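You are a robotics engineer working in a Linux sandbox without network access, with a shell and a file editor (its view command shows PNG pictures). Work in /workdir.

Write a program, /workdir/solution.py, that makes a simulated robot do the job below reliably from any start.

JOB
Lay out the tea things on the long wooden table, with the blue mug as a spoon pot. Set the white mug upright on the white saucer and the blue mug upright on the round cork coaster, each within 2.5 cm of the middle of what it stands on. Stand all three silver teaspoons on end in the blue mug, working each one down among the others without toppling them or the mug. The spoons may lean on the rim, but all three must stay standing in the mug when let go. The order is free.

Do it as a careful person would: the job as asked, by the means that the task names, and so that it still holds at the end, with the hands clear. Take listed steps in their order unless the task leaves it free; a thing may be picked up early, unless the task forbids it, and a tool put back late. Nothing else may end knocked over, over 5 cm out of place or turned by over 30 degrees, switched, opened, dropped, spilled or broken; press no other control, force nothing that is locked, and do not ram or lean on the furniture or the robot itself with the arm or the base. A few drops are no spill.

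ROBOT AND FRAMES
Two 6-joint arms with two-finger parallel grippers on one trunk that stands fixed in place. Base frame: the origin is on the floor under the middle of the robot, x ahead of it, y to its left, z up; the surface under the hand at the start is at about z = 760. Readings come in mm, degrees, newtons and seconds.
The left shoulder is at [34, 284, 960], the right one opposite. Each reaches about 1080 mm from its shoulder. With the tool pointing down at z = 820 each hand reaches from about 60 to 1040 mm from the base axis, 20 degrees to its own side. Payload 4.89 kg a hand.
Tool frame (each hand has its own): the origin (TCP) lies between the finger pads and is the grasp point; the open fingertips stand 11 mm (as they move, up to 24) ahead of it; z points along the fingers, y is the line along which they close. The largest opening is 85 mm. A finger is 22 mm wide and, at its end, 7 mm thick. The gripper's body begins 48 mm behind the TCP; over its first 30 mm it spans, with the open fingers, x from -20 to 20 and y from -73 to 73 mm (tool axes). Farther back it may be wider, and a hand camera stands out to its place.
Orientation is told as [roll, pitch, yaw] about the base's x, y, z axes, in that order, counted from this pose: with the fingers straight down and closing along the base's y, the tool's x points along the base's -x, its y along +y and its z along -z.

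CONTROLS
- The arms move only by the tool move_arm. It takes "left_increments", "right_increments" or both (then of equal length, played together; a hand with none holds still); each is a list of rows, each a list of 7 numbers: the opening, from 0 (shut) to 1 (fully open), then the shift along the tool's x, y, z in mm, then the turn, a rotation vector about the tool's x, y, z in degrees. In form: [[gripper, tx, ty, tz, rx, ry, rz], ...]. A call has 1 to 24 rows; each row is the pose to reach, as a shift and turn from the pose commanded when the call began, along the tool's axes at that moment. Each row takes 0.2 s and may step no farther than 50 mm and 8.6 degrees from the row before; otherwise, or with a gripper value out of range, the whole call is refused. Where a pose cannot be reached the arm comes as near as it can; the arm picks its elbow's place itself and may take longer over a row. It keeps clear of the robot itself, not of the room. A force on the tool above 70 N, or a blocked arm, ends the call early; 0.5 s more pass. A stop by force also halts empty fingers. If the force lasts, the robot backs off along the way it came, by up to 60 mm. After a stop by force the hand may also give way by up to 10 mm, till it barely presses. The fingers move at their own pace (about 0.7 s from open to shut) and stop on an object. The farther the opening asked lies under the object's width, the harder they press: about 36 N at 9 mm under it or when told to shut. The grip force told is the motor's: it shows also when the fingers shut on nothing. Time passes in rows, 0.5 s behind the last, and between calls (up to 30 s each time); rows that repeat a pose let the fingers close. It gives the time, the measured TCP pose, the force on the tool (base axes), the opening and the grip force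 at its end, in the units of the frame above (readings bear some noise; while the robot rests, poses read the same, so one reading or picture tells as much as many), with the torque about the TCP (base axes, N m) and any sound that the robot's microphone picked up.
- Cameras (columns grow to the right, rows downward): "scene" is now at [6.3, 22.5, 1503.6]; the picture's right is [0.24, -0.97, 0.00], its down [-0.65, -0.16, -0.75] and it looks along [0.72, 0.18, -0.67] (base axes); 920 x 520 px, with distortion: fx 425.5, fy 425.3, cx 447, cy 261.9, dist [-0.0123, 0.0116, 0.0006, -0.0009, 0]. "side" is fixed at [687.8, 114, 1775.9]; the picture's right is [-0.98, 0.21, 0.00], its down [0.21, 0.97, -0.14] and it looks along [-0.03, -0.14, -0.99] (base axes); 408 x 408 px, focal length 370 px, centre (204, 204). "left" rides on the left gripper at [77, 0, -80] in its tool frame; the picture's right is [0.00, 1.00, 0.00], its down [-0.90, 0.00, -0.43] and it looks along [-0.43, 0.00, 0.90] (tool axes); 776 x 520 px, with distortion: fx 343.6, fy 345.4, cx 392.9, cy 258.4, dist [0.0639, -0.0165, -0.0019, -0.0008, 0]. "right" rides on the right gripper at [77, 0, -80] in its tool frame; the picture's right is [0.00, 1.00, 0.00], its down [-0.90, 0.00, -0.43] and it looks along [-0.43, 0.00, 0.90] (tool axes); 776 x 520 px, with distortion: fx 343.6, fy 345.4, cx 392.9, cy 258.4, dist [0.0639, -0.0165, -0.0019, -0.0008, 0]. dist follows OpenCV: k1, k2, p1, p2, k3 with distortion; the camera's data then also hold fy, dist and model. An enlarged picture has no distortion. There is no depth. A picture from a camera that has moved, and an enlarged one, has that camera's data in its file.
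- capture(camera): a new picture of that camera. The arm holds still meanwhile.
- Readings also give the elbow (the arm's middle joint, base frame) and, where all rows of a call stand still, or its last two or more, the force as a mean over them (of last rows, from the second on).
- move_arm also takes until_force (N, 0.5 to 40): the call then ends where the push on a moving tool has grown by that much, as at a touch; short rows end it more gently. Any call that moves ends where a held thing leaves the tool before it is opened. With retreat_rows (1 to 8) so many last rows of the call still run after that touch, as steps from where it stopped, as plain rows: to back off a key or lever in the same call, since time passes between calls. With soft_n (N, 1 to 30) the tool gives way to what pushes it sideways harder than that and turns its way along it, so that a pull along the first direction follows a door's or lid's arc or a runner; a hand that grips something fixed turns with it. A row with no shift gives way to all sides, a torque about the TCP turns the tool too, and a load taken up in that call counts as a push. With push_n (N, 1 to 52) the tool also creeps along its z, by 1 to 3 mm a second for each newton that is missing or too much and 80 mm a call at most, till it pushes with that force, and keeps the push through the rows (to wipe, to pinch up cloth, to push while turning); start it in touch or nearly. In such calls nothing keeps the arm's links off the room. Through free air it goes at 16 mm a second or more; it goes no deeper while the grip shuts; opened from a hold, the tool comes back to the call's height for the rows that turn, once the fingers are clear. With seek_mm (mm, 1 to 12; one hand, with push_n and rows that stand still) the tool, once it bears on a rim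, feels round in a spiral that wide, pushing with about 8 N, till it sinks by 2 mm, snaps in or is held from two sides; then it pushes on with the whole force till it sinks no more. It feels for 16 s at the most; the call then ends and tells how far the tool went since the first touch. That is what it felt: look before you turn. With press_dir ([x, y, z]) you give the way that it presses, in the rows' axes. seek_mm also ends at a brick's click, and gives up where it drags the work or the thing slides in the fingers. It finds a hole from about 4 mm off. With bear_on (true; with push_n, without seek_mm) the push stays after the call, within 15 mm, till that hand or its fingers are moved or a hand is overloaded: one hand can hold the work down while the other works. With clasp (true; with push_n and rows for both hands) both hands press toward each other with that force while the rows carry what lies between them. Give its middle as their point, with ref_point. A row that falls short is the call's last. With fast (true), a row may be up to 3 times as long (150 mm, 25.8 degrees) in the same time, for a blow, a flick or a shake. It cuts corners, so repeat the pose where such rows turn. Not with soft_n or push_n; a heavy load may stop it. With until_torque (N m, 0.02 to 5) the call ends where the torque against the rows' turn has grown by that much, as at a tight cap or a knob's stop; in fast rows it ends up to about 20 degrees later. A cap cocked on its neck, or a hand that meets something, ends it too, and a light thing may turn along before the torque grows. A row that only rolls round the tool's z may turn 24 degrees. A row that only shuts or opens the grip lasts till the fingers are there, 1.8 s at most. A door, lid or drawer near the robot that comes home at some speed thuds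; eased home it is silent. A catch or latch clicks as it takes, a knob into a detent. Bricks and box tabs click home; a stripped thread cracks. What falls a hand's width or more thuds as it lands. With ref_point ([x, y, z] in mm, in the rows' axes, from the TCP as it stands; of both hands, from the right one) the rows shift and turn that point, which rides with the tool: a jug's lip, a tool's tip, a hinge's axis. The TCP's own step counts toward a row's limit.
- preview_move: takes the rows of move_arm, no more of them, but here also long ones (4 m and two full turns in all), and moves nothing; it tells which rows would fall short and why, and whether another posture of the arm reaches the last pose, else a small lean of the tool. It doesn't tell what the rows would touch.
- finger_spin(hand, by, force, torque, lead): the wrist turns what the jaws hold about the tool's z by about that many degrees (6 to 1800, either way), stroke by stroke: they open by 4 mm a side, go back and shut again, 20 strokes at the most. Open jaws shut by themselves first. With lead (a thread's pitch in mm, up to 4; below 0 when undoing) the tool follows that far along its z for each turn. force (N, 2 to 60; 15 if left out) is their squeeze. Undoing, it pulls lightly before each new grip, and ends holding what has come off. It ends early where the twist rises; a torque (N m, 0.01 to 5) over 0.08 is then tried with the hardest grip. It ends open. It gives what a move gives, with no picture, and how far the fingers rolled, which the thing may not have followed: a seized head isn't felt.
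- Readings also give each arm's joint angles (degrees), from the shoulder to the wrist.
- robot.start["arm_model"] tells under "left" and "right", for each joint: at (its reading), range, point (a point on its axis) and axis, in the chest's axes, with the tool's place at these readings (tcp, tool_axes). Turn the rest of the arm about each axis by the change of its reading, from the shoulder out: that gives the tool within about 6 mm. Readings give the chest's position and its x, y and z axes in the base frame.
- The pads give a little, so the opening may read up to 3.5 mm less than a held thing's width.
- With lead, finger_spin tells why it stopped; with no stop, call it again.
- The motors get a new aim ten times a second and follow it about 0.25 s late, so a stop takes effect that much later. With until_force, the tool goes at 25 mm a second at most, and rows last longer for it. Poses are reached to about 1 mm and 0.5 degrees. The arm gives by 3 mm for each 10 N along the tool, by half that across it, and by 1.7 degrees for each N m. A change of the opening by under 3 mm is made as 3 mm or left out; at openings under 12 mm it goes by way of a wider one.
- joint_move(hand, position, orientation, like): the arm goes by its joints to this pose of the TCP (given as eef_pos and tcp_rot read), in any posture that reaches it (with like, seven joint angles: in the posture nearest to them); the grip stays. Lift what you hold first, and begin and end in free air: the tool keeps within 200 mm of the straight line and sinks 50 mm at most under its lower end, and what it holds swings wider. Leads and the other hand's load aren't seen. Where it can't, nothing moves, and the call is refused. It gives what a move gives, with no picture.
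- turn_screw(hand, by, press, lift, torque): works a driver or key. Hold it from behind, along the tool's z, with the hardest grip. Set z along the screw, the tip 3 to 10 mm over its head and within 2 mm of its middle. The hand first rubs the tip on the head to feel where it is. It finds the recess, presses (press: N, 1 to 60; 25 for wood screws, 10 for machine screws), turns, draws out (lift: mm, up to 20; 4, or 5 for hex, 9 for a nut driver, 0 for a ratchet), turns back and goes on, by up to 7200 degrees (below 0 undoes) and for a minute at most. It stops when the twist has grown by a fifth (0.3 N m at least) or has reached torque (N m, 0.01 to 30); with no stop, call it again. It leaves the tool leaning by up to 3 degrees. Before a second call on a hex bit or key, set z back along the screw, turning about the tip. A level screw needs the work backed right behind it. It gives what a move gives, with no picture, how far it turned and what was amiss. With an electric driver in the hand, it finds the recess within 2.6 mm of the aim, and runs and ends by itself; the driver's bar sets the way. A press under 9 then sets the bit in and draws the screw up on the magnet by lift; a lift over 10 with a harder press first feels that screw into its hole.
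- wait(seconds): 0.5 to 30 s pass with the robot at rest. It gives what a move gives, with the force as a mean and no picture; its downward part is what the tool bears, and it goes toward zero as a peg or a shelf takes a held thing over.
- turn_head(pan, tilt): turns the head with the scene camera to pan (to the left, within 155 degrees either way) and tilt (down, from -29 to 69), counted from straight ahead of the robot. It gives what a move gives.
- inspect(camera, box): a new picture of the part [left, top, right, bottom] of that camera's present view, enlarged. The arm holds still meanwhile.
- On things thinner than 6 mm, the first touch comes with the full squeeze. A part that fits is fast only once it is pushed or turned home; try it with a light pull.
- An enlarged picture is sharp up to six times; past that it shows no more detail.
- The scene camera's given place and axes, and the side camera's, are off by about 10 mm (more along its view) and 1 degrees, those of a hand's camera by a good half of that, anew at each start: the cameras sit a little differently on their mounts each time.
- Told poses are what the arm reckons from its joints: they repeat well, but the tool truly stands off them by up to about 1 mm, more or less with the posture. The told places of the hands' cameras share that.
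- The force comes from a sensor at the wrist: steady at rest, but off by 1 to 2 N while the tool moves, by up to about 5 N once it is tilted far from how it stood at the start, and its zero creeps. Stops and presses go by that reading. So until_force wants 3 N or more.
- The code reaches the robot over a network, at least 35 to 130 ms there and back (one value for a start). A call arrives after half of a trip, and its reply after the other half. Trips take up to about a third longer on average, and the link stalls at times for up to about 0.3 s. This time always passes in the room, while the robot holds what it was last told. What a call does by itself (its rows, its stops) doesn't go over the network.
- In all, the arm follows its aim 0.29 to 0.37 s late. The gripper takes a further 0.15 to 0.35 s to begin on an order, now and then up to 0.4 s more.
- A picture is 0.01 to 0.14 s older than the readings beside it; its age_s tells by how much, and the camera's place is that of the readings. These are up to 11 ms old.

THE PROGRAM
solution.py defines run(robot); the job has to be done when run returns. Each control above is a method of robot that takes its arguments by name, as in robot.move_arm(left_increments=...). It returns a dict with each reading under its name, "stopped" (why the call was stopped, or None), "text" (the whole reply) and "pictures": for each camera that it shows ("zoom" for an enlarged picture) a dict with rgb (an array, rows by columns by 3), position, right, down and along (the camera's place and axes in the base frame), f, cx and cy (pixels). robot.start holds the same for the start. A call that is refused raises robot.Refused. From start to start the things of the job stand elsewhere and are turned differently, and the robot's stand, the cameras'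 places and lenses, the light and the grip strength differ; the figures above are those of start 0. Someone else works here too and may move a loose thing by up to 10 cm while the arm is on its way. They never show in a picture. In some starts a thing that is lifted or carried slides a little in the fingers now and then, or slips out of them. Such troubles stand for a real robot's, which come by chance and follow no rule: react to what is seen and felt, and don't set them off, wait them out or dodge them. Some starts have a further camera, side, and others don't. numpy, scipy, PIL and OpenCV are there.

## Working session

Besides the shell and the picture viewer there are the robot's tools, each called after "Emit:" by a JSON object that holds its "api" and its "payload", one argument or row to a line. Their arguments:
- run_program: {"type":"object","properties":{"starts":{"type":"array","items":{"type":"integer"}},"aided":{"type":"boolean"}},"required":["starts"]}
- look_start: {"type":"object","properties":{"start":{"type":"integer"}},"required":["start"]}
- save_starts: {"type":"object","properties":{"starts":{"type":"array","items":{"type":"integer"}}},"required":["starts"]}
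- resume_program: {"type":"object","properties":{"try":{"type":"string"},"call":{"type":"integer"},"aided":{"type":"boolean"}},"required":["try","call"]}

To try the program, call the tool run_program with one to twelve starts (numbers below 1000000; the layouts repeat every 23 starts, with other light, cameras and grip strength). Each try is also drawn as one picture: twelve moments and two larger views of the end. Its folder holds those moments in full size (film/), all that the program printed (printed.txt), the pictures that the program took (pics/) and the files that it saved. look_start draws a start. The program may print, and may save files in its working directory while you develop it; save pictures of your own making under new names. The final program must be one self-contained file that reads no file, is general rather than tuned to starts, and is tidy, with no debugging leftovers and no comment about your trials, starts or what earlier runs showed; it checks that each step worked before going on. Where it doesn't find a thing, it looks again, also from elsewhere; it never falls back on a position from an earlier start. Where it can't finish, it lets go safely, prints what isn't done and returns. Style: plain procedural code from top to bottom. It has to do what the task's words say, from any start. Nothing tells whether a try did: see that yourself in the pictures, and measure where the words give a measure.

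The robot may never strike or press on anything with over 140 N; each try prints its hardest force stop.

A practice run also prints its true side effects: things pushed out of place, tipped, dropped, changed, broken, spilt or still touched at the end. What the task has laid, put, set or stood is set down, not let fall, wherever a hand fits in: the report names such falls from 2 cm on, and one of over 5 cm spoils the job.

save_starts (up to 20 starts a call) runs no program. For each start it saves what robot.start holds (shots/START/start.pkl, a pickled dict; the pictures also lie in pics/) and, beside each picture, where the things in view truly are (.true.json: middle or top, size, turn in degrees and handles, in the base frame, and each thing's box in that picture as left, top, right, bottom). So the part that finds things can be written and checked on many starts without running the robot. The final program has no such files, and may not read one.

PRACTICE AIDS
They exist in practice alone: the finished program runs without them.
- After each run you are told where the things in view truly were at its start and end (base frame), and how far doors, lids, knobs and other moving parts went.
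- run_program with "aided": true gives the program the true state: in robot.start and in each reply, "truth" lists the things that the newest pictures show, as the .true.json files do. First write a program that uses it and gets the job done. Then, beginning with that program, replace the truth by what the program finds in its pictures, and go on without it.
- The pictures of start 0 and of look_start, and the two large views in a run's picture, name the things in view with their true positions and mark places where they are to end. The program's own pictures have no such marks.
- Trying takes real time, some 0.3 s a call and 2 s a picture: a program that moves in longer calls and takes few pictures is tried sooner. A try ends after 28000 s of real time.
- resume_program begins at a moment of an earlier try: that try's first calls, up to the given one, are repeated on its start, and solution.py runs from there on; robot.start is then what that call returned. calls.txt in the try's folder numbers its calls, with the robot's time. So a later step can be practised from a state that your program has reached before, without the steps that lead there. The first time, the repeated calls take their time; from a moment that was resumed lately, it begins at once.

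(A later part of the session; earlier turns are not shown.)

Emit:
{"api": "run_program", "payload": {
  "starts": [11,12,13,15,16,17,19,20,21,31],
  "aided": true
}}

```text
start 11: the program ran to its end; ended at 536 s after 240 calls; force stops 0; side effects: none; picture: runs/013_start11/film.png
truly, at the start (base frame, mm): mug middle [493.0, 63.0, 807.0], turned -120.0 degrees; saucer top [700.0, -265.0, 766.0], turned -90.0 degrees; mug middle [870.0, -210.0, 807.0], turned 110.0 degrees; coaster top [897.0, -24.0, 766.0], turned 109.0 degrees; teaspoon middle [890.0, 172.0, 767.0], turned -90.0 degrees; mug top [876.0, -227.0, 767.0], turned 110.0 degrees; teaspoon middle [657.0, 24.0, 767.0], turned -155.0 degrees; teaspoon middle [729.0, 204.0, 767.0], turned -86.0 degrees; lid middle [540.0, -390.0, 970.0], turned -80.0 degrees; water bottle middle [540.0, -390.0, 866.0], turned -80.0 degrees; tumbler middle [540.0, -260.0, 806.0], turned -90.0 degrees; grey remote turbo key middle [551.0, 199.0, 783.0], slid to -0.0 (shut 0.0, open 1.0); grey remote timer key middle [550.0, 216.0, 783.0], slid to -0.0 (shut 0.0, open 1.0); grey remote light key middle [551.0, 181.0, 783.0], slid to -0.0 (shut 0.0, open 1.0); grey remote swing key middle [570.0, 200.0, 783.0], slid to -0.0 (shut 0.0, open 1.0); grey remote fan key middle [569.0, 217.0, 783.0], slid to -0.0 (shut 0.0, open 1.0)
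truly, at the end (base frame, mm): mug middle [692.0, -280.0, 814.0], turned -116.0 degrees; saucer top [700.0, -265.0, 766.0], turned -90.0 degrees; mug middle [912.0, -16.0, 813.0], turned 35.0 degrees; coaster top [897.0, -24.0, 766.0], turned 109.0 degrees; teaspoon middle [910.0, -12.0, 836.0], turned -136.0 degrees; mug top [897.0, -26.0, 773.0], turned 35.0 degrees; teaspoon middle [919.0, -18.0, 838.0], turned -176.0 degrees; teaspoon middle [921.0, -42.0, 841.0], turned 147.0 degrees; lid middle [540.0, -390.0, 970.0], turned -80.0 degrees; air conditioner switch rocker middle [350.0, -665.0, 1103.0], turned to 7.0 degrees (shut -7.0, open 7.0); water bottle middle [540.0, -390.0, 866.0], turned -80.0 degrees; room thermometer middle [306.0, 300.0, 802.0], turned -90.0 degrees; tumbler middle [540.0, -260.0, 806.0], turned -90.0 degrees
truly, parts that move: grey remote turbo key slides from 0 (shut) to 1 (open) mm: -0 at the start, -0 to -0 on the way, -0 at the end; grey remote timer key slides from 0 (shut) to 1 (open) mm: -0 at the start, -0 to -0 on the way, -0 at the end; grey remote light key slides from 0 (shut) to 1 (open) mm: -0 at the start, -0 to -0 on the way, -0 at the end; grey remote swing key slides from 0 (shut) to 1 (open) mm: -0 at the start, -0 to -0 on the way, -0 at the end; grey remote fan key slides from 0 (shut) to 1 (open) mm: -0 at the start, -0 to -0 on the way, -0 at the end; kettle lid turns from 0 (shut) to 82 (open) degrees: -0 at the start, -0 to -0 on the way, -0 at the end; air conditioner switch rocker turns from -7 (shut) to 7 (open) degrees: 7 at the start, 7 to 7 on the way, 7 at the end; grey remote minus key slides from 0 (shut) to 1 (open) mm: -0 at the start, -0 to -0 on the way, -0 at the end
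The tea things are laid out.

start 12: the program ran to its end; ended at 541 s after 241 calls; force stops 0; side effects: none; picture: runs/013_start12/film.png
truly, at the start (base frame, mm): mug middle [538.0, -15.0, 807.0], turned -120.0 degrees; saucer top [700.0, -165.0, 766.0], turned -90.0 degrees; mug middle [877.0, -133.0, 807.0], turned 110.0 degrees; coaster top [895.0, 123.0, 766.0], turned -93.0 degrees; teaspoon middle [866.0, 280.0, 767.0], turned 27.0 degrees; mug top [883.0, -150.0, 767.0], turned 110.0 degrees; teaspoon middle [580.0, 110.0, 767.0], turned -4.0 degrees; teaspoon middle [700.0, 275.0, 767.0], turned 75.0 degrees; kettle lid middle [810.0, -346.0, 975.0], turned to -0.0 degrees (shut 0.0, open 82.0); lid middle [540.0, -290.0, 970.0], turned -80.0 degrees; water bottle middle [540.0, -290.0, 866.0], turned -80.0 degrees; kettle middle [810.0, -374.0, 874.0], turned -90.0 degrees; kettle switch middle [713.0, -398.0, 798.0], turned to 0.0 degrees (shut 0.0, open 14.0); grey remote power key middle [589.0, 318.0, 783.0], slid to -0.0 (shut 0.0, open 1.0); grey remote mode key middle [590.0, 301.0, 783.0], slid to -0.0 (shut 0.0, open 1.0); grey remote fan key middle [569.0, 317.0, 783.0], slid to -0.0 (shut 0.0, open 1.0)
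truly, at the end (base frame, mm): mug middle [694.0, -180.0, 814.0], turned -109.0 degrees; saucer top [700.0, -165.0, 766.0], turned -90.0 degrees; mug middle [897.0, 141.0, 813.0], turned 79.0 degrees; coaster top [895.0, 123.0, 766.0], turned -93.0 degrees; teaspoon middle [902.0, 102.0, 838.0], turned 123.0 degrees; mug top [893.0, 124.0, 773.0], turned 79.0 degrees; teaspoon middle [921.0, 123.0, 841.0], turned 175.0 degrees; teaspoon middle [901.0, 111.0, 833.0], turned 148.0 degrees; air conditioner switch rocker middle [350.0, -565.0, 1103.0], turned to 7.0 degrees (shut -7.0, open 7.0); lid middle [540.0, -290.0, 970.0], turned -80.0 degrees; water bottle middle [540.0, -290.0, 866.0], turned -80.0 degrees; kettle base plug middle [580.0, -568.0, 930.0], turned 180.0 degrees; room thermometer middle [306.0, 400.0, 802.0], turned -90.0 degrees
truly, parts that move: kettle lid turns from 0 (shut) to 82 (open) degrees: -0 at the start, -0 to -0 on the way, -0 at the end; kettle switch turns from 0 (shut) to 14 (open) degrees: 0 at the start, 0 to 0 on the way, 0 at the end; grey remote power key slides from 0 (shut) to 1 (open) mm: -0 at the start, -0 to -0 on the way, -0 at the end; grey remote mode key slides from 0 (shut) to 1 (open) mm: -0 at the start, -0 to -0 on the way, -0 at the end; grey remote fan key slides from 0 (shut) to 1 (open) mm: -0 at the start, -0 to -0 on the way, -0 at the end; grey remote timer key slides from 0 (shut) to 1 (open) mm: -0 at the start, -0 to -0 on the way, -0 at the end; grey remote turbo key slides from 0 (shut) to 1 (open) mm: -0 at the start, -0 to -0 on the way, -0 at the end; grey remote light key slides from 0 (shut) to 1 (open) mm: -0 at the start, -0 to -0 on the way, -0 at the end
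The tea things are laid out.

start 13: the program ran to its end; ended at 440 s after 201 calls; force stops 0; side effects: none; picture: runs/013_start13/film.png
truly, at the start (base frame, mm): mug middle [503.0, -98.0, 807.0], turned -120.0 degrees; saucer top [700.0, -265.0, 766.0], turned -90.0 degrees; mug middle [907.0, -215.0, 807.0], turned 110.0 degrees; coaster top [914.0, -22.0, 766.0], turned 109.0 degrees; teaspoon middle [920.0, 146.0, 767.0], turned -107.0 degrees; mug top [913.0, -232.0, 767.0], turned 110.0 degrees; teaspoon middle [681.0, 46.0, 767.0], turned -26.0 degrees; teaspoon middle [769.0, 214.0, 767.0], turned -67.0 degrees; lid middle [540.0, -390.0, 970.0], turned -80.0 degrees; grey remote power key middle [589.0, 218.0, 783.0], slid to -0.0 (shut 0.0, open 1.0); grey remote fan key middle [569.0, 217.0, 783.0], slid to -0.0 (shut 0.0, open 1.0); grey remote mode key middle [590.0, 201.0, 783.0], slid to -0.0 (shut 0.0, open 1.0); grey remote timer key middle [550.0, 216.0, 783.0], slid to -0.0 (shut 0.0, open 1.0); grey remote swing key middle [570.0, 200.0, 783.0], slid to -0.0 (shut 0.0, open 1.0); grey remote turbo key middle [551.0, 199.0, 783.0], slid to -0.0 (shut 0.0, open 1.0); grey remote plus key middle [590.0, 183.0, 783.0], slid to -0.0 (shut 0.0, open 1.0)
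truly, at the end (base frame, mm): mug middle [697.0, -282.0, 814.0], turned -109.0 degrees; saucer top [700.0, -265.0, 766.0], turned -90.0 degrees; mug middle [924.0, -8.0, 813.0], turned 51.0 degrees; coaster top [914.0, -22.0, 766.0], turned 109.0 degrees; teaspoon middle [915.0, -42.0, 836.0], turned 121.0 degrees; mug top [913.0, -21.0, 773.0], turned 51.0 degrees; teaspoon middle [935.0, -12.0, 838.0], turned -165.0 degrees; teaspoon middle [939.0, -34.0, 841.0], turned 153.0 degrees; lid middle [540.0, -390.0, 970.0], turned -80.0 degrees; air conditioner switch rocker middle [350.0, -665.0, 1103.0], turned to 7.0 degrees (shut -7.0, open 7.0); water bottle middle [540.0, -390.0, 866.0], turned -80.0 degrees; room thermometer middle [306.0, 300.0, 802.0], turned -90.0 degrees; tumbler middle [540.0, -260.0, 806.0], turned -90.0 degrees; kettle base plug middle [580.0, -668.0, 930.0], turned 180.0 degrees
truly, parts that move: grey remote power key slides from 0 (shut) to 1 (open) mm: -0 at the start, -0 to -0 on the way, -0 at the end; grey remote fan key slides from 0 (shut) to 1 (open) mm: -0 at the start, -0 to -0 on the way, -0 at the end; grey remote mode key slides from 0 (shut) to 1 (open) mm: -0 at the start, -0 to -0 on the way, -0 at the end; grey remote timer key slides from 0 (shut) to 1 (open) mm: -0 at the start, -0 to -0 on the way, -0 at the end; grey remote swing key slides from 0 (shut) to 1 (open) mm: -0 at the start, -0 to -0 on the way, -0 at the end; grey remote turbo key slides from 0 (shut) to 1 (open) mm: -0 at the start, -0 to -0 on the way, -0 at the end; grey remote plus key slides from 0 (shut) to 1 (open) mm: -0 at the start, -0 to -0 on the way, -0 at the end; kettle lid turns from 0 (shut) to 82 (open) degrees: -0 at the start,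 -0 to -0 on the way, -0 at the end
The tea things are laid out.

start 15: the program did not end by itself; ended at 173 s after 83 calls; force stops 0; side effects: spoon is still touched; picture: runs/013_start15/film.png
truly, at the start (base frame, mm): mug middle [618.0, -28.0, 807.0], turned -120.0 degrees; saucer top [700.0, -215.0, 766.0], turned -90.0 degrees; mug middle [879.0, -199.0, 807.0], turned 110.0 degrees; coaster top [896.0, -12.0, 766.0], turned -101.0 degrees; teaspoon middle [890.0, 222.0, 767.0], turned -90.0 degrees; mug top [885.0, -216.0, 767.0], turned 110.0 degrees; teaspoon middle [734.0, 134.0, 767.0], turned 90.0 degrees; teaspoon middle [754.0, 261.0, 767.0], turned 10.0 degrees; lid middle [540.0, -340.0, 970.0], turned -80.0 degrees; water bottle middle [540.0, -340.0, 866.0], turned -80.0 degrees; kettle lid middle [810.0, -396.0, 975.0], turned to -0.0 degrees (shut 0.0, open 82.0); tumbler middle [540.0, -210.0, 806.0], turned -90.0 degrees; grey remote plus key middle [590.0, 233.0, 783.0], slid to -0.0 (shut 0.0, open 1.0); grey remote mode key middle [590.0, 251.0, 783.0], slid to -0.0 (shut 0.0, open 1.0); grey remote power key middle [589.0, 268.0, 783.0], slid to -0.0 (shut 0.0, open 1.0); grey remote minus key middle [570.0, 232.0, 783.0], slid to -0.0 (shut 0.0, open 1.0)
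truly, at the end (base frame, mm): mug middle [694.0, -227.0, 814.0], turned -116.0 degrees; saucer top [700.0, -215.0, 766.0], turned -90.0 degrees; mug middle [883.0, 0.0, 813.0], turned 133.0 degrees; coaster top [896.0, -12.0, 766.0], turned -101.0 degrees; teaspoon middle [890.0, 222.0, 767.0], turned -90.0 degrees; mug top [895.0, -14.0, 773.0], turned 133.0 degrees; teaspoon middle [732.0, 134.0, 802.0], turned 90.0 degrees; teaspoon middle [754.0, 261.0, 767.0], turned 10.0 degrees; tea bag middle [750.0, -19.0, 768.0]; tea bag tray middle [750.0, -50.0, 770.0], turned -92.0 degrees; grey remote plus key middle [590.0, 233.0, 783.0], slid to -0.0 (shut 0.0, open 1.0); tea bag middle [750.0, -81.0, 768.0]; grey remote mode key middle [590.0, 251.0, 783.0], slid to -0.0 (shut 0.0, open 1.0); grey remote minus key middle [570.0, 232.0, 783.0], slid to -0.0 (shut 0.0, open 1.0); coaster middle [896.0, -12.0, 763.0], turned -101.0 degrees; grey remote control middle [570.0, 250.0, 771.0], turned -87.0 degrees
truly, parts that move: kettle lid turns from 0 (shut) to 82 (open) degrees: -0 at the start, -0 to -0 on the way, -0 at the end; grey remote plus key slides from 0 (shut) to 1 (open) mm: -0 at the start, -0 to -0 on the way, -0 at the end; grey remote mode key slides from 0 (shut) to 1 (open) mm: -0 at the start, -0 to -0 on the way, -0 at the end; grey remote power key slides from 0 (shut) to 1 (open) mm: -0 at the start, -0 to -0 on the way, -0 at the end; grey remote minus key slides from 0 (shut) to 1 (open) mm: -0 at the start, -0 to -0 on the way, -0 at the end; kettle switch turns from 0 (shut) to 14 (open) degrees: 0 at the start, 0 to 0 on the way, 0 at the end; air conditioner switch rocker turns from -7 (shut) to 7 (open) degrees: 7 at the start, 7 to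 7 on the way, 7 at the end; grey remote light key slides from 0 (shut) to 1 (open) mm: -0 at the start, -0 to -0 on the way, -0 at the end

start 16: the program ran to its end; ended at 516 s after 236 calls; force stops 0; side effects: none; picture: runs/013_start16/film.png
truly, at the start (base frame, mm): mug middle [494.0, -94.0, 807.0], turned -120.0 degrees; saucer top [700.0, -265.0, 766.0], turned -90.0 degrees; mug middle [904.0, -227.0, 807.0], turned 110.0 degrees; coaster top [918.0, 8.0, 766.0], turned -43.0 degrees; teaspoon middle [890.0, 172.0, 767.0], turned -90.0 degrees; mug top [910.0, -244.0, 767.0], turned 110.0 degrees; teaspoon middle [621.0, 6.0, 767.0], turned -91.0 degrees; teaspoon middle [697.0, 94.0, 767.0], turned 98.0 degrees; lid middle [540.0, -390.0, 970.0], turned -80.0 degrees; water bottle middle [540.0, -390.0, 866.0], turned -80.0 degrees; tumbler middle [540.0, -260.0, 806.0], turned -90.0 degrees; kettle lid middle [810.0, -446.0, 975.0], turned to -0.0 degrees (shut 0.0, open 82.0); grey remote light key middle [551.0, 181.0, 783.0], slid to -0.0 (shut 0.0, open 1.0); grey remote turbo key middle [551.0, 199.0, 783.0], slid to -0.0 (shut 0.0, open 1.0); grey remote timer key middle [550.0, 216.0, 783.0], slid to -0.0 (shut 0.0, open 1.0); grey remote minus key middle [570.0, 182.0, 783.0], slid to -0.0 (shut 0.0, open 1.0)
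truly, at the end (base frame, mm): mug middle [696.0, -282.0, 814.0], turned -109.0 degrees; saucer top [700.0, -265.0, 766.0], turned -90.0 degrees; mug middle [921.0, 25.0, 813.0], turned 73.0 degrees; coaster top [918.0, 8.0, 766.0], turned -43.0 degrees; teaspoon middle [932.0, 16.0, 834.0], turned -173.0 degrees; mug top [916.0, 8.0, 773.0], turned 73.0 degrees; teaspoon middle [934.0, -15.0, 841.0], turned 129.0 degrees; teaspoon middle [937.0, -2.0, 837.0], turned 118.0 degrees; lid middle [540.0, -390.0, 970.0], turned -80.0 degrees; air conditioner switch rocker middle [350.0, -665.0, 1103.0], turned to 7.0 degrees (shut -7.0, open 7.0); water bottle middle [540.0, -390.0, 866.0], turned -80.0 degrees; room thermometer middle [306.0, 300.0, 802.0], turned -90.0 degrees; tumbler middle [540.0, -260.0, 806.0], turned -90.0 degrees; kettle base plug middle [580.0, -668.0, 930.0], turned 180.0 degrees
truly, parts that move: kettle lid turns from 0 (shut) to 82 (open) degrees: -0 at the start, -0 to -0 on the way, -0 at the end; grey remote light key slides from 0 (shut) to 1 (open) mm: -0 at the start, -0 to -0 on the way, -0 at the end; grey remote turbo key slides from 0 (shut) to 1 (open) mm: -0 at the start, -0 to -0 on the way, -0 at the end; grey remote timer key slides from 0 (shut) to 1 (open) mm: -0 at the start, -0 to -0 on the way, -0 at the end; grey remote minus key slides from 0 (shut) to 1 (open) mm: -0 at the start, -0 to -0 on the way, -0 at the end; kettle switch turns from 0 (shut) to 14 (open) degrees: 0 at the start, 0 to 0 on the way, 0 at the end; air conditioner switch rocker turns from -7 (shut) to 7 (open) degrees: 7 at the start, 7 to 7 on the way, 7 at the end; grey remote swing key slides from 0 (shut) to 1 (open) mm: -0 at the start,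 -0 to -0 on the way, -0 at the end
The tea things are laid out.

start 17: the program did not end by itself; ended at 383 s after 193 calls; force stops 0; side effects: none; picture: runs/013_start17/film.png
truly, at the start (base frame, mm): mug middle [555.0, -48.0, 807.0], turned -120.0 degrees; saucer top [700.0, -215.0, 766.0], turned -90.0 degrees; mug middle [874.0, -207.0, 807.0], turned 110.0 degrees; coaster top [919.0, 1.0, 766.0], turned -9.0 degrees; teaspoon middle [890.0, 222.0, 767.0], turned -90.0 degrees; teaspoon middle [638.0, 120.0, 767.0], turned -112.0 degrees; teaspoon middle [737.0, 173.0, 767.0], turned 74.0 degrees; lid middle [540.0, -340.0, 970.0], turned -80.0 degrees; kettle lid middle [810.0, -396.0, 975.0], turned to -0.0 degrees (shut 0.0, open 82.0); water bottle middle [540.0, -340.0, 866.0], turned -80.0 degrees; kettle middle [810.0, -424.0, 874.0], turned -90.0 degrees; grey remote fan key middle [569.0, 267.0, 783.0], slid to -0.0 (shut 0.0, open 1.0); grey remote timer key middle [550.0, 266.0, 783.0], slid to -0.0 (shut 0.0, open 1.0); grey remote power key middle [589.0, 268.0, 783.0], slid to -0.0 (shut 0.0, open 1.0); grey remote swing key middle [570.0, 250.0, 783.0], slid to -0.0 (shut 0.0, open 1.0); grey remote turbo key middle [551.0, 249.0, 783.0], slid to -0.0 (shut 0.0, open 1.0)
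truly, at the end (base frame, mm): mug middle [691.0, -231.0, 814.0], turned -118.0 degrees; saucer top [700.0, -215.0, 766.0], turned -90.0 degrees; mug middle [910.0, -16.0, 813.0], turned -120.0 degrees; coaster top [919.0, 1.0, 766.0], turned -9.0 degrees; teaspoon middle [936.0, 8.0, 835.0], turned -153.0 degrees; mug top [919.0, -1.0, 773.0], turned -120.0 degrees; teaspoon middle [944.0, -14.0, 841.0], turned 163.0 degrees; teaspoon middle [942.0, 5.0, 838.0], turned 175.0 degrees; lid middle [540.0, -340.0, 970.0], turned -80.0 degrees; air conditioner switch rocker middle [350.0, -615.0, 1103.0], turned to 7.0 degrees (shut -7.0, open 7.0); water bottle middle [540.0, -340.0, 866.0], turned -80.0 degrees; room thermometer middle [306.0, 350.0, 802.0], turned -90.0 degrees; kettle base plug middle [580.0, -618.0, 930.0], turned 180.0 degrees
truly, parts that move: kettle lid turns from 0 (shut) to 82 (open) degrees: -0 at the start, -0 to -0 on the way, -0 at the end; grey remote fan key slides from 0 (shut) to 1 (open) mm: -0 at the start, -0 to -0 on the way, -0 at the end; grey remote timer key slides from 0 (shut) to 1 (open) mm: -0 at the start, -0 to -0 on the way, -0 at the end; grey remote power key slides from 0 (shut) to 1 (open) mm: -0 at the start, -0 to -0 on the way, -0 at the end; grey remote swing key slides from 0 (shut) to 1 (open) mm: -0 at the start, -0 to -0 on the way, -0 at the end; grey remote turbo key slides from 0 (shut) to 1 (open) mm: -0 at the start, -0 to -0 on the way, -0 at the end; kettle switch turns from 0 (shut) to 14 (open) degrees: 0 at the start, 0 to 0 on the way, 0 at the end; air conditioner switch rocker turns from -7 (shut) to 7 (open) degrees: 7 at the start, 7 to 7 on the way, 7 at the end

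start 19: the program did not end by itself; ended at 50 s after 33 calls; force stops 0; side effects: none; picture: runs/013_start19/film.png
truly, at the start (base frame, mm): mug middle [554.0, -92.0, 807.0], turned -120.0 degrees; saucer top [700.0, -265.0, 766.0], turned -90.0 degrees; mug middle [870.0, -227.0, 807.0], turned 110.0 degrees; coaster top [911.0, -62.0, 766.0], turned 12.0 degrees; teaspoon middle [890.0, 172.0, 767.0], turned -90.0 degrees; mug top [876.0, -244.0, 767.0], turned 110.0 degrees; teaspoon middle [580.0, 10.0, 767.0], turned -4.0 degrees; teaspoon middle [757.0, 154.0, 767.0], turned 171.0 degrees; lid middle [540.0, -390.0, 970.0], turned -80.0 degrees; water bottle middle [540.0, -390.0, 866.0], turned -80.0 degrees; grey remote plus key middle [590.0, 183.0, 783.0], slid to -0.0 (shut 0.0, open 1.0); grey remote minus key middle [570.0, 182.0, 783.0], slid to -0.0 (shut 0.0, open 1.0); grey remote mode key middle [590.0, 201.0, 783.0], slid to -0.0 (shut 0.0, open 1.0); grey remote light key middle [551.0, 181.0, 783.0], slid to -0.0 (shut 0.0, open 1.0); grey remote swing key middle [570.0, 200.0, 783.0], slid to -0.0 (shut 0.0, open 1.0); grey remote power key middle [589.0, 218.0, 783.0], slid to -0.0 (shut 0.0, open 1.0)
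truly, at the end (base frame, mm): mug middle [554.0, -92.0, 807.0], turned -120.0 degrees; saucer top [700.0, -265.0, 766.0], turned -90.0 degrees; mug middle [870.0, -227.0, 807.0], turned 110.0 degrees; coaster top [911.0, -62.0, 766.0], turned 12.0 degrees; teaspoon middle [890.0, 172.0, 767.0], turned -90.0 degrees; mug top [876.0, -244.0, 767.0], turned 110.0 degrees; teaspoon middle [580.0, 10.0, 767.0], turned -4.0 degrees; teaspoon middle [757.0, 154.0, 767.0], turned 171.0 degrees; lid middle [540.0, -390.0, 970.0], turned -80.0 degrees; air conditioner switch rocker middle [350.0, -665.0, 1103.0], turned to 7.0 degrees (shut -7.0, open 7.0); water bottle middle [540.0, -390.0, 866.0], turned -80.0 degrees; room thermometer middle [306.0, 300.0, 802.0], turned -90.0 degrees; tumbler middle [540.0, -260.0, 806.0], turned -90.0 degrees; kettle base plug middle [580.0, -668.0, 930.0], turned 180.0 degrees
truly, parts that move: grey remote plus key slides from 0 (shut) to 1 (open) mm: -0 at the start, -0 to -0 on the way, -0 at the end; grey remote minus key slides from 0 (shut) to 1 (open) mm: -0 at the start, -0 to -0 on the way, -0 at the end; grey remote mode key slides from 0 (shut) to 1 (open) mm: -0 at the start, -0 to -0 on the way, -0 at the end; grey remote light key slides from 0 (shut) to 1 (open) mm: -0 at the start, -0 to -0 on the way, -0 at the end; grey remote swing key slides from 0 (shut) to 1 (open) mm: -0 at the start, -0 to -0 on the way, -0 at the end; grey remote power key slides from 0 (shut) to 1 (open) mm: -0 at the start, -0 to -0 on the way, -0 at the end; kettle lid turns from 0 (shut) to 82 (open) degrees: -0 at the start, -0 to -0 on the way, -0 at the end; kettle switch turns from 0 (shut) to 14 (open) degrees: 0 at the start, 0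 to 0 on the way, 0 at the end

start 20: the program ran to its end; ended at 539 s after 241 calls; force stops 0; side effects: none; picture: runs/013_start20/film.png
truly, at the start (base frame, mm): mug middle [468.0, 30.0, 807.0], turned -120.0 degrees; saucer top [700.0, -165.0, 766.0], turned -90.0 degrees; mug middle [911.0, -115.0, 807.0], turned 110.0 degrees; coaster top [928.0, 51.0, 766.0], turned 1.0 degrees; teaspoon middle [825.0, 273.0, 767.0], turned 53.0 degrees; mug top [917.0, -132.0, 767.0], turned 110.0 degrees; teaspoon middle [632.0, 167.0, 767.0], turned -24.0 degrees; teaspoon middle [733.0, 351.0, 767.0], turned -94.0 degrees; lid middle [540.0, -290.0, 970.0], turned -80.0 degrees; water bottle middle [540.0, -290.0, 866.0], turned -80.0 degrees; grey remote power key middle [589.0, 318.0, 783.0], slid to -0.0 (shut 0.0, open 1.0); grey remote mode key middle [590.0, 301.0, 783.0], slid to -0.0 (shut 0.0, open 1.0); grey remote fan key middle [569.0, 317.0, 783.0], slid to -0.0 (shut 0.0, open 1.0); grey remote plus key middle [590.0, 283.0, 783.0], slid to -0.0 (shut 0.0, open 1.0); grey remote swing key middle [570.0, 300.0, 783.0], slid to -0.0 (shut 0.0, open 1.0); grey remote minus key middle [570.0, 282.0, 783.0], slid to -0.0 (shut 0.0, open 1.0)
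truly, at the end (base frame, mm): mug middle [681.0, -170.0, 814.0], turned -159.0 degrees; saucer top [700.0, -165.0, 766.0], turned -90.0 degrees; mug middle [933.0, 67.0, 813.0], turned 51.0 degrees; coaster top [928.0, 51.0, 766.0], turned 1.0 degrees; teaspoon middle [934.0, 67.0, 835.0], turned -141.0 degrees; mug top [922.0, 53.0, 773.0], turned 51.0 degrees; teaspoon middle [947.0, 41.0, 841.0], turned 155.0 degrees; teaspoon middle [944.0, 61.0, 838.0], turned -173.0 degrees; air conditioner switch rocker middle [350.0, -565.0, 1103.0], turned to 7.0 degrees (shut -7.0, open 7.0); lid middle [540.0, -290.0, 970.0], turned -80.0 degrees; water bottle middle [540.0, -290.0, 866.0], turned -80.0 degrees; kettle base plug middle [580.0, -568.0, 930.0], turned 180.0 degrees; room thermometer middle [306.0, 400.0, 802.0], turned -90.0 degrees; grey remote timer key middle [550.0, 316.0, 783.0], slid to -0.0 (shut 0.0, open 1.0); grey remote turbo key middle [551.0, 299.0, 783.0], slid to -0.0 (shut 0.0, open 1.0); grey remote light key middle [552.0, 281.0, 783.0], slid to -0.0 (shut 0.0, open 1.0)
truly, parts that move: grey remote power key slides from 0 (shut) to 1 (open) mm: -0 at the start, -0 to -0 on the way, -0 at the end; grey remote mode key slides from 0 (shut) to 1 (open) mm: -0 at the start, -0 to -0 on the way, -0 at the end; grey remote fan key slides from 0 (shut) to 1 (open) mm: -0 at the start, -0 to -0 on the way, -0 at the end; grey remote plus key slides from 0 (shut) to 1 (open) mm: -0 at the start, -0 to -0 on the way, -0 at the end; grey remote swing key slides from 0 (shut) to 1 (open) mm: -0 at the start, -0 to -0 on the way, -0 at the end; grey remote minus key slides from 0 (shut) to 1 (open) mm: -0 at the start, -0 to -0 on the way, -0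 at the end; kettle lid turns from 0 (shut) to 82 (open) degrees: -0 at the start, -0 to -0 on the way, -0 at the end; kettle switch turns from 0 (shut) to 14 (open) degrees: 0 at the start, 0 to 0 on the way, 0 at the end
The tea things are laid out.

start 21: the program ran to its end; ended at 513 s after 235 calls; force stops 0; side effects: none; picture: runs/013_start21/film.png
truly, at the start (base frame, mm): mug middle [499.0, -45.0, 807.0], turned -120.0 degrees; saucer top [700.0, -215.0, 766.0], turned -90.0 degrees; mug middle [870.0, -160.0, 807.0], turned 110.0 degrees; coaster top [896.0, 25.0, 766.0], turned -39.0 degrees; teaspoon middle [890.0, 222.0, 767.0], turned -90.0 degrees; mug top [876.0, -177.0, 767.0], turned 110.0 degrees; teaspoon middle [600.0, 23.0, 767.0], turned 84.0 degrees; teaspoon middle [762.0, 240.0, 767.0], turned -154.0 degrees; lid middle [540.0, -340.0, 970.0], turned -80.0 degrees; water bottle middle [540.0, -340.0, 866.0], turned -80.0 degrees; kettle lid middle [810.0, -396.0, 975.0], turned to -0.0 degrees (shut 0.0, open 82.0); tumbler middle [540.0, -210.0, 806.0], turned -90.0 degrees; grey remote light key middle [551.0, 231.0, 783.0], slid to -0.0 (shut 0.0, open 1.0); grey remote turbo key middle [551.0, 249.0, 783.0], slid to -0.0 (shut 0.0, open 1.0); grey remote minus key middle [570.0, 232.0, 783.0], slid to -0.0 (shut 0.0, open 1.0); grey remote timer key middle [550.0, 266.0, 783.0], slid to -0.0 (shut 0.0, open 1.0)
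truly, at the end (base frame, mm): mug middle [698.0, -232.0, 814.0], turned -108.0 degrees; saucer top [700.0, -215.0, 766.0], turned -90.0 degrees; mug middle [901.0, 43.0, 813.0], turned 69.0 degrees; coaster top [896.0, 25.0, 766.0], turned -39.0 degrees; teaspoon middle [909.0, 39.0, 836.0], turned -142.0 degrees; mug top [894.0, 26.0, 773.0], turned 69.0 degrees; teaspoon middle [920.0, 12.0, 841.0], turned 153.0 degrees; teaspoon middle [917.0, 35.0, 838.0], turned -161.0 degrees; lid middle [540.0, -340.0, 970.0], turned -80.0 degrees; air conditioner switch rocker middle [350.0, -615.0, 1103.0], turned to 7.0 degrees (shut -7.0, open 7.0); water bottle middle [540.0, -340.0, 866.0], turned -80.0 degrees; room thermometer middle [306.0, 350.0, 802.0], turned -90.0 degrees; kettle base plug middle [580.0, -618.0, 930.0], turned 180.0 degrees
truly, parts that move: kettle lid turns from 0 (shut) to 82 (open) degrees: -0 at the start, -0 to -0 on the way, -0 at the end; grey remote light key slides from 0 (shut) to 1 (open) mm: -0 at the start, -0 to -0 on the way, -0 at the end; grey remote turbo key slides from 0 (shut) to 1 (open) mm: -0 at the start, -0 to -0 on the way, -0 at the end; grey remote minus key slides from 0 (shut) to 1 (open) mm: -0 at the start, -0 to -0 on the way, -0 at the end; grey remote timer key slides from 0 (shut) to 1 (open) mm: -0 at the start, -0 to -0 on the way, -0 at the end; kettle switch turns from 0 (shut) to 14 (open) degrees: 0 at the start, 0 to 0 on the way, 0 at the end; air conditioner switch rocker turns from -7 (shut) to 7 (open) degrees: 7 at the start, 7 to 7 on the way, 7 at the end; grey remote plus key slides from 0 (shut) to 1 (open) mm: -0 at the start, -0 to -0 on the way, -0 at the end
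The tea things are laid out.

start 31: the program ran to its end; ended at 437 s after 202 calls; force stops 0; side effects: none; picture: runs/013_start31/film.png
truly, at the start (base frame, mm): mug middle [706.0, 117.0, 807.0], turned 60.0 degrees; saucer top [550.0, 265.0, 766.0], turned 90.0 degrees; mug middle [353.0, 255.0, 807.0], turned -70.0 degrees; coaster top [347.0, 31.0, 766.0], turned 68.0 degrees; teaspoon middle [358.0, -140.0, 767.0], turned -166.0 degrees; mug top [347.0, 272.0, 767.0], turned -70.0 degrees; teaspoon middle [599.0, -25.0, 767.0], turned 162.0 degrees; teaspoon middle [489.0, -257.0, 767.0], turned -28.0 degrees; kettle lid middle [439.0, 445.0, 975.0], turned to -0.0 degrees (shut 0.0, open 82.0); lid middle [710.0, 390.0, 970.0], turned 100.0 degrees; grey remote plus key middle [660.0, -183.0, 783.0], slid to -0.0 (shut 0.0, open 1.0); grey remote mode key middle [661.0, -201.0, 783.0], slid to -0.0 (shut 0.0, open 1.0); kettle middle [440.0, 473.0, 874.0], turned 90.0 degrees; grey remote power key middle [661.0, -219.0, 783.0], slid to -0.0 (shut 0.0, open 1.0); grey remote minus key middle [680.0, -182.0, 783.0], slid to -0.0 (shut 0.0, open 1.0); grey remote swing key middle [680.0, -200.0, 783.0], slid to -0.0 (shut 0.0, open 1.0)
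truly, at the end (base frame, mm): mug middle [556.0, 281.0, 814.0], turned 72.0 degrees; saucer top [550.0, 265.0, 766.0], turned 90.0 degrees; mug middle [368.0, 32.0, 813.0], turned 4.0 degrees; coaster top [347.0, 31.0, 766.0], turned 68.0 degrees; teaspoon middle [332.0, 15.0, 838.0], turned 16.0 degrees; mug top [350.0, 31.0, 773.0], turned 4.0 degrees; teaspoon middle [338.0, 41.0, 833.0], turned 3.0 degrees; teaspoon middle [335.0, 52.0, 840.0], turned -51.0 degrees; kettle lid middle [439.0, 445.0, 975.0], turned to -0.0 degrees (shut 0.0, open 82.0); kettle middle [440.0, 473.0, 874.0], turned 90.0 degrees; lid middle [710.0, 390.0, 970.0], turned 100.0 degrees; kettle base middle [440.0, 442.0, 771.0], turned 90.0 degrees
truly, parts that move: kettle lid turns from 0 (shut) to 82 (open) degrees: -0 at the start, -0 to -0 on the way, -0 at the end; grey remote plus key slides from 0 (shut) to 1 (open) mm: -0 at the start, -0 to -0 on the way, -0 at the end; grey remote mode key slides from 0 (shut) to 1 (open) mm: -0 at the start, -0 to -0 on the way, -0 at the end; grey remote power key slides from 0 (shut) to 1 (open) mm: -0 at the start, -0 to -0 on the way, -0 at the end; grey remote minus key slides from 0 (shut) to 1 (open) mm: -0 at the start, -0 to -0 on the way, -0 at the end; grey remote swing key slides from 0 (shut) to 1 (open) mm: -0 at the start, -0 to -0 on the way, -0 at the end; grey remote fan key slides from 0 (shut) to 1 (open) mm: -0 at the start, -0 to -0 on the way, -0 at the end; kettle switch turns from 0 (shut) to 14 (open) degrees: 0 at the start, 0 to 0 on the way, 0 at the end
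The tea things are laid out.
```

```bash
cd /workdir; ls runs | tail -30; for s in 15 17 19; do echo "== $s"; ls -la runs/013_start$s; tail -5 runs/013_start$s/printed.txt; tail -3 runs/013_start$s/calls.txt; done; free -m; dmesg 2>/dev/null | tail -5
```

```text
008_start1
008_start2
008_start3
008_start4
008_start5
008_start6
008_start7
008_start8
009_start3
009_start4
010_start2
011_start14
011_start3
011_start4
012_start1
012_start10
012_start18
012_start22
012_start8
012_start9
013_start11
013_start12
013_start13
013_start15
013_start16
013_start17
013_start19
013_start20
013_start21
013_start31
== 15
total 1680
drwxr-xr-x  4 agent agent    4096 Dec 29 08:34 .
drwxr-xr-x 44 agent agent    4096 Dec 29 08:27 ..
-rw-r--r--  1 agent agent    1569 Jan  1  1970 calls.txt
-rw-r--r--  1 agent agent    1485 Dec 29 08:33 debug.txt
drwxr-xr-x  2 agent agent    4096 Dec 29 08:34 film
-rw-r--r--  1 agent agent 1605685 Jan  1  1970 film.png
-rw-r--r--  1 agent agent    4438 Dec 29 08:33 moves.txt
drwxr-xr-x  2 agent agent    4096 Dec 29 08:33 pics
-rw-r--r--  1 agent agent       0 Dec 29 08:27 printed.txt
-rw-r--r--  1 agent agent   77443 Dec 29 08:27 solution.py
81 169.6 s move_arm
82 171.1 s move_arm
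83 172.7 s move_arm
== 17
total 1600
drwxr-xr-x  4 agent agent    4096 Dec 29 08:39 .
drwxr-xr-x 44 agent agent    4096 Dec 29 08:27 ..
-rw-r--r--  1 agent agent    3818 Jan  1  1970 calls.txt
-rw-r--r--  1 agent agent    3825 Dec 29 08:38 debug.txt
drwxr-xr-x  2 agent agent    4096 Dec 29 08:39 film
-rw-r--r--  1 agent agent 1520813 Jan  1  1970 film.png
-rw-r--r--  1 agent agent   10447 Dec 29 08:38 moves.txt
drwxr-xr-x  2 agent agent    4096 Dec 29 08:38 pics
-rw-r--r--  1 agent agent       0 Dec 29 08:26 printed.txt
-rw-r--r--  1 agent agent   77443 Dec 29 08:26 solution.py
191 380.6 s move_arm
192 380.7 s capture
193 383.4 s move_arm
== 19
total 1544
drwxr-xr-x  4 agent agent    4096 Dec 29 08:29 .
drwxr-xr-x 44 agent agent    4096 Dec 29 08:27 ..
-rw-r--r--  1 agent agent     598 Jan  1  1970 calls.txt
-rw-r--r--  1 agent agent     211 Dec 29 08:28 debug.txt
drwxr-xr-x  2 agent agent    4096 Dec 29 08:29 film
-rw-r--r--  1 agent agent 1472472 Jan  1  1970 film.png
-rw-r--r--  1 agent agent    1598 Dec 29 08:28 moves.txt
drwxr-xr-x  2 agent agent    4096 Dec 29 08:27 pics
-rw-r--r--  1 agent agent       0 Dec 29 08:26 printed.txt
-rw-r--r--  1 agent agent   77443 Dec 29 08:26 solution.py
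31 47.0 s move_arm
32 47.1 s capture
33 50.4 s move_arm
               total        used        free      shared  buff/cache   available
Mem:            3984         344        3648          13         215        3640
Swap:              0           0           0
```

```bash
cd /workdir; wc -l src/*.py dev/hook.py; cat dev/hook.py; cat dev/build.sh; cat dev/brief.sh
```

```text
  182 src/a_kin.py
  503 src/b_vis.py
  333 src/c_plan.py
  241 src/d_move.py
  242 src/e_job.py
   39 dev/hook.py
 1540 total


import pickle, traceback, time
np.set_printoptions(precision=1, suppress=True, linewidth=200)
LOG = []; CALLS = [0]; LAST = {}
def fmt(a):
    if isinstance(a, float): return f"{a:.2f}"
    if isinstance(a, (tuple, list)): return "(" + " ".join(fmt(x) for x in a) + ")"
    if isinstance(a, dict): return " ".join(f"{k}:{fmt(v)}" for k, v in a.items())
    return str(a)
def debug(*a):
    with open("debug.txt", "a") as out: print(f"[{CALLS[0]} {state.get('clock')} p{len(LOG)}]", *[fmt(x) for x in a], file=out)
class Spy:
    def __init__(s, r): s.r = r; s.start = r.start; s.Refused = r.Refused
    def __getattr__(s, n):
        def f(**k):
            r = getattr(s.r, n)(**k); CALLS[0] += 1
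            if n == "move_arm":
                h = "left" if "left_increments" in k else "right"
                with open("moves.txt", "a") as out: print(CALLS[0], r["clock"], h, len(k[h + "_increments"]), r[h + "_eef_pos"], r[h + "_tcp_rot"], "F", r[h + "_force"], "w", r[h + "_gripper_width"], r[h + "_grip_force"], (r["stopped"] or "")[:75], r.get("sound", ""), file=out)
                LAST["keys"] = list(r)
            if r.get("stopped") and "as much as was asked" not in r["stopped"]: debug("STOP", r["stopped"][:150])
            if n in ("capture", "inspect"):
                LOG.append(dict(call=CALLS[0], truth=r.get("truth"), state={a: b for a, b in state.items() if a not in ("pictures", "text", "truth", "arm_model")},
                                mount=dict(mount_error), things=dict(things), handles=dict(handles), lying=list(lying), standing=list(standing), opening=dict(opening)))
            return r
        return f
plain_snap = snap
def snap(robot, camera, box=None):
    p = plain_snap(robot, camera, box)
    LOG[-1]["picture"] = dict(p, rgb=cv2.imencode(".jpg", p["rgb"], [cv2.IMWRITE_JPEG_QUALITY, 98, cv2.IMWRITE_JPEG_SAMPLING_FACTOR, cv2.IMWRITE_JPEG_SAMPLING_FACTOR_444])[1])
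    return p
plain_run = run
def run(robot):
    t = time.time()
    try: plain_run(Spy(robot))
    except Exception: traceback.print_exc(file=__import__("sys").stdout)
    pickle.dump(dict(log=LOG, colours=colour_reference, room={k: v for k, v in room.items() if k != "distance"}), open("log.pkl", "wb"))
    debug("end", time.time() - t)
#!/bin/sh
cd /workdir; cat src/*.py dev/hook.py "$@" > solution.py; python -m py_compile solution.py && python -m pyflakes solution.py 2>/dev/null | head; true
#!/bin/sh
for d in runs/$1_start*; do echo "== $d"; python - $d/debug.txt <<'PY'
import sys,re
out=[]
for l in open(sys.argv[1]):
    h,t=l.strip().split('] ',1); w=t.replace('(',' ').split()
    if w[0]=='plan' and w[1]=='spoon': out.append(f"\n  {h}] {w[2][0]}{w[3][0]} c{w[4]}")
    elif w[0]=='plan': out.append(f"\n  {h}] "+' '.join(w[1:5]))
    elif w[0]=='stands': out.append('st'+w[-1][-3:])
    elif w[0]=='held': out.append('held '+re.sub(r'\s+',' ',t[5:]))
    elif w[0] in('down','gripped','pinched','set'): out.append(' '.join(w[:3 if w[0] in('gripped','set') else 2]))
    elif w[0]=='hover': out.append('hv'+w[-1])
    elif w[0]=='replan': out.append('re'+w[1])
    elif w[0] in('SETBACK','STOP','REFUSED','touch','laid','end'): out.append(t[:60])
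print(' '.join(out))
PY
done
```

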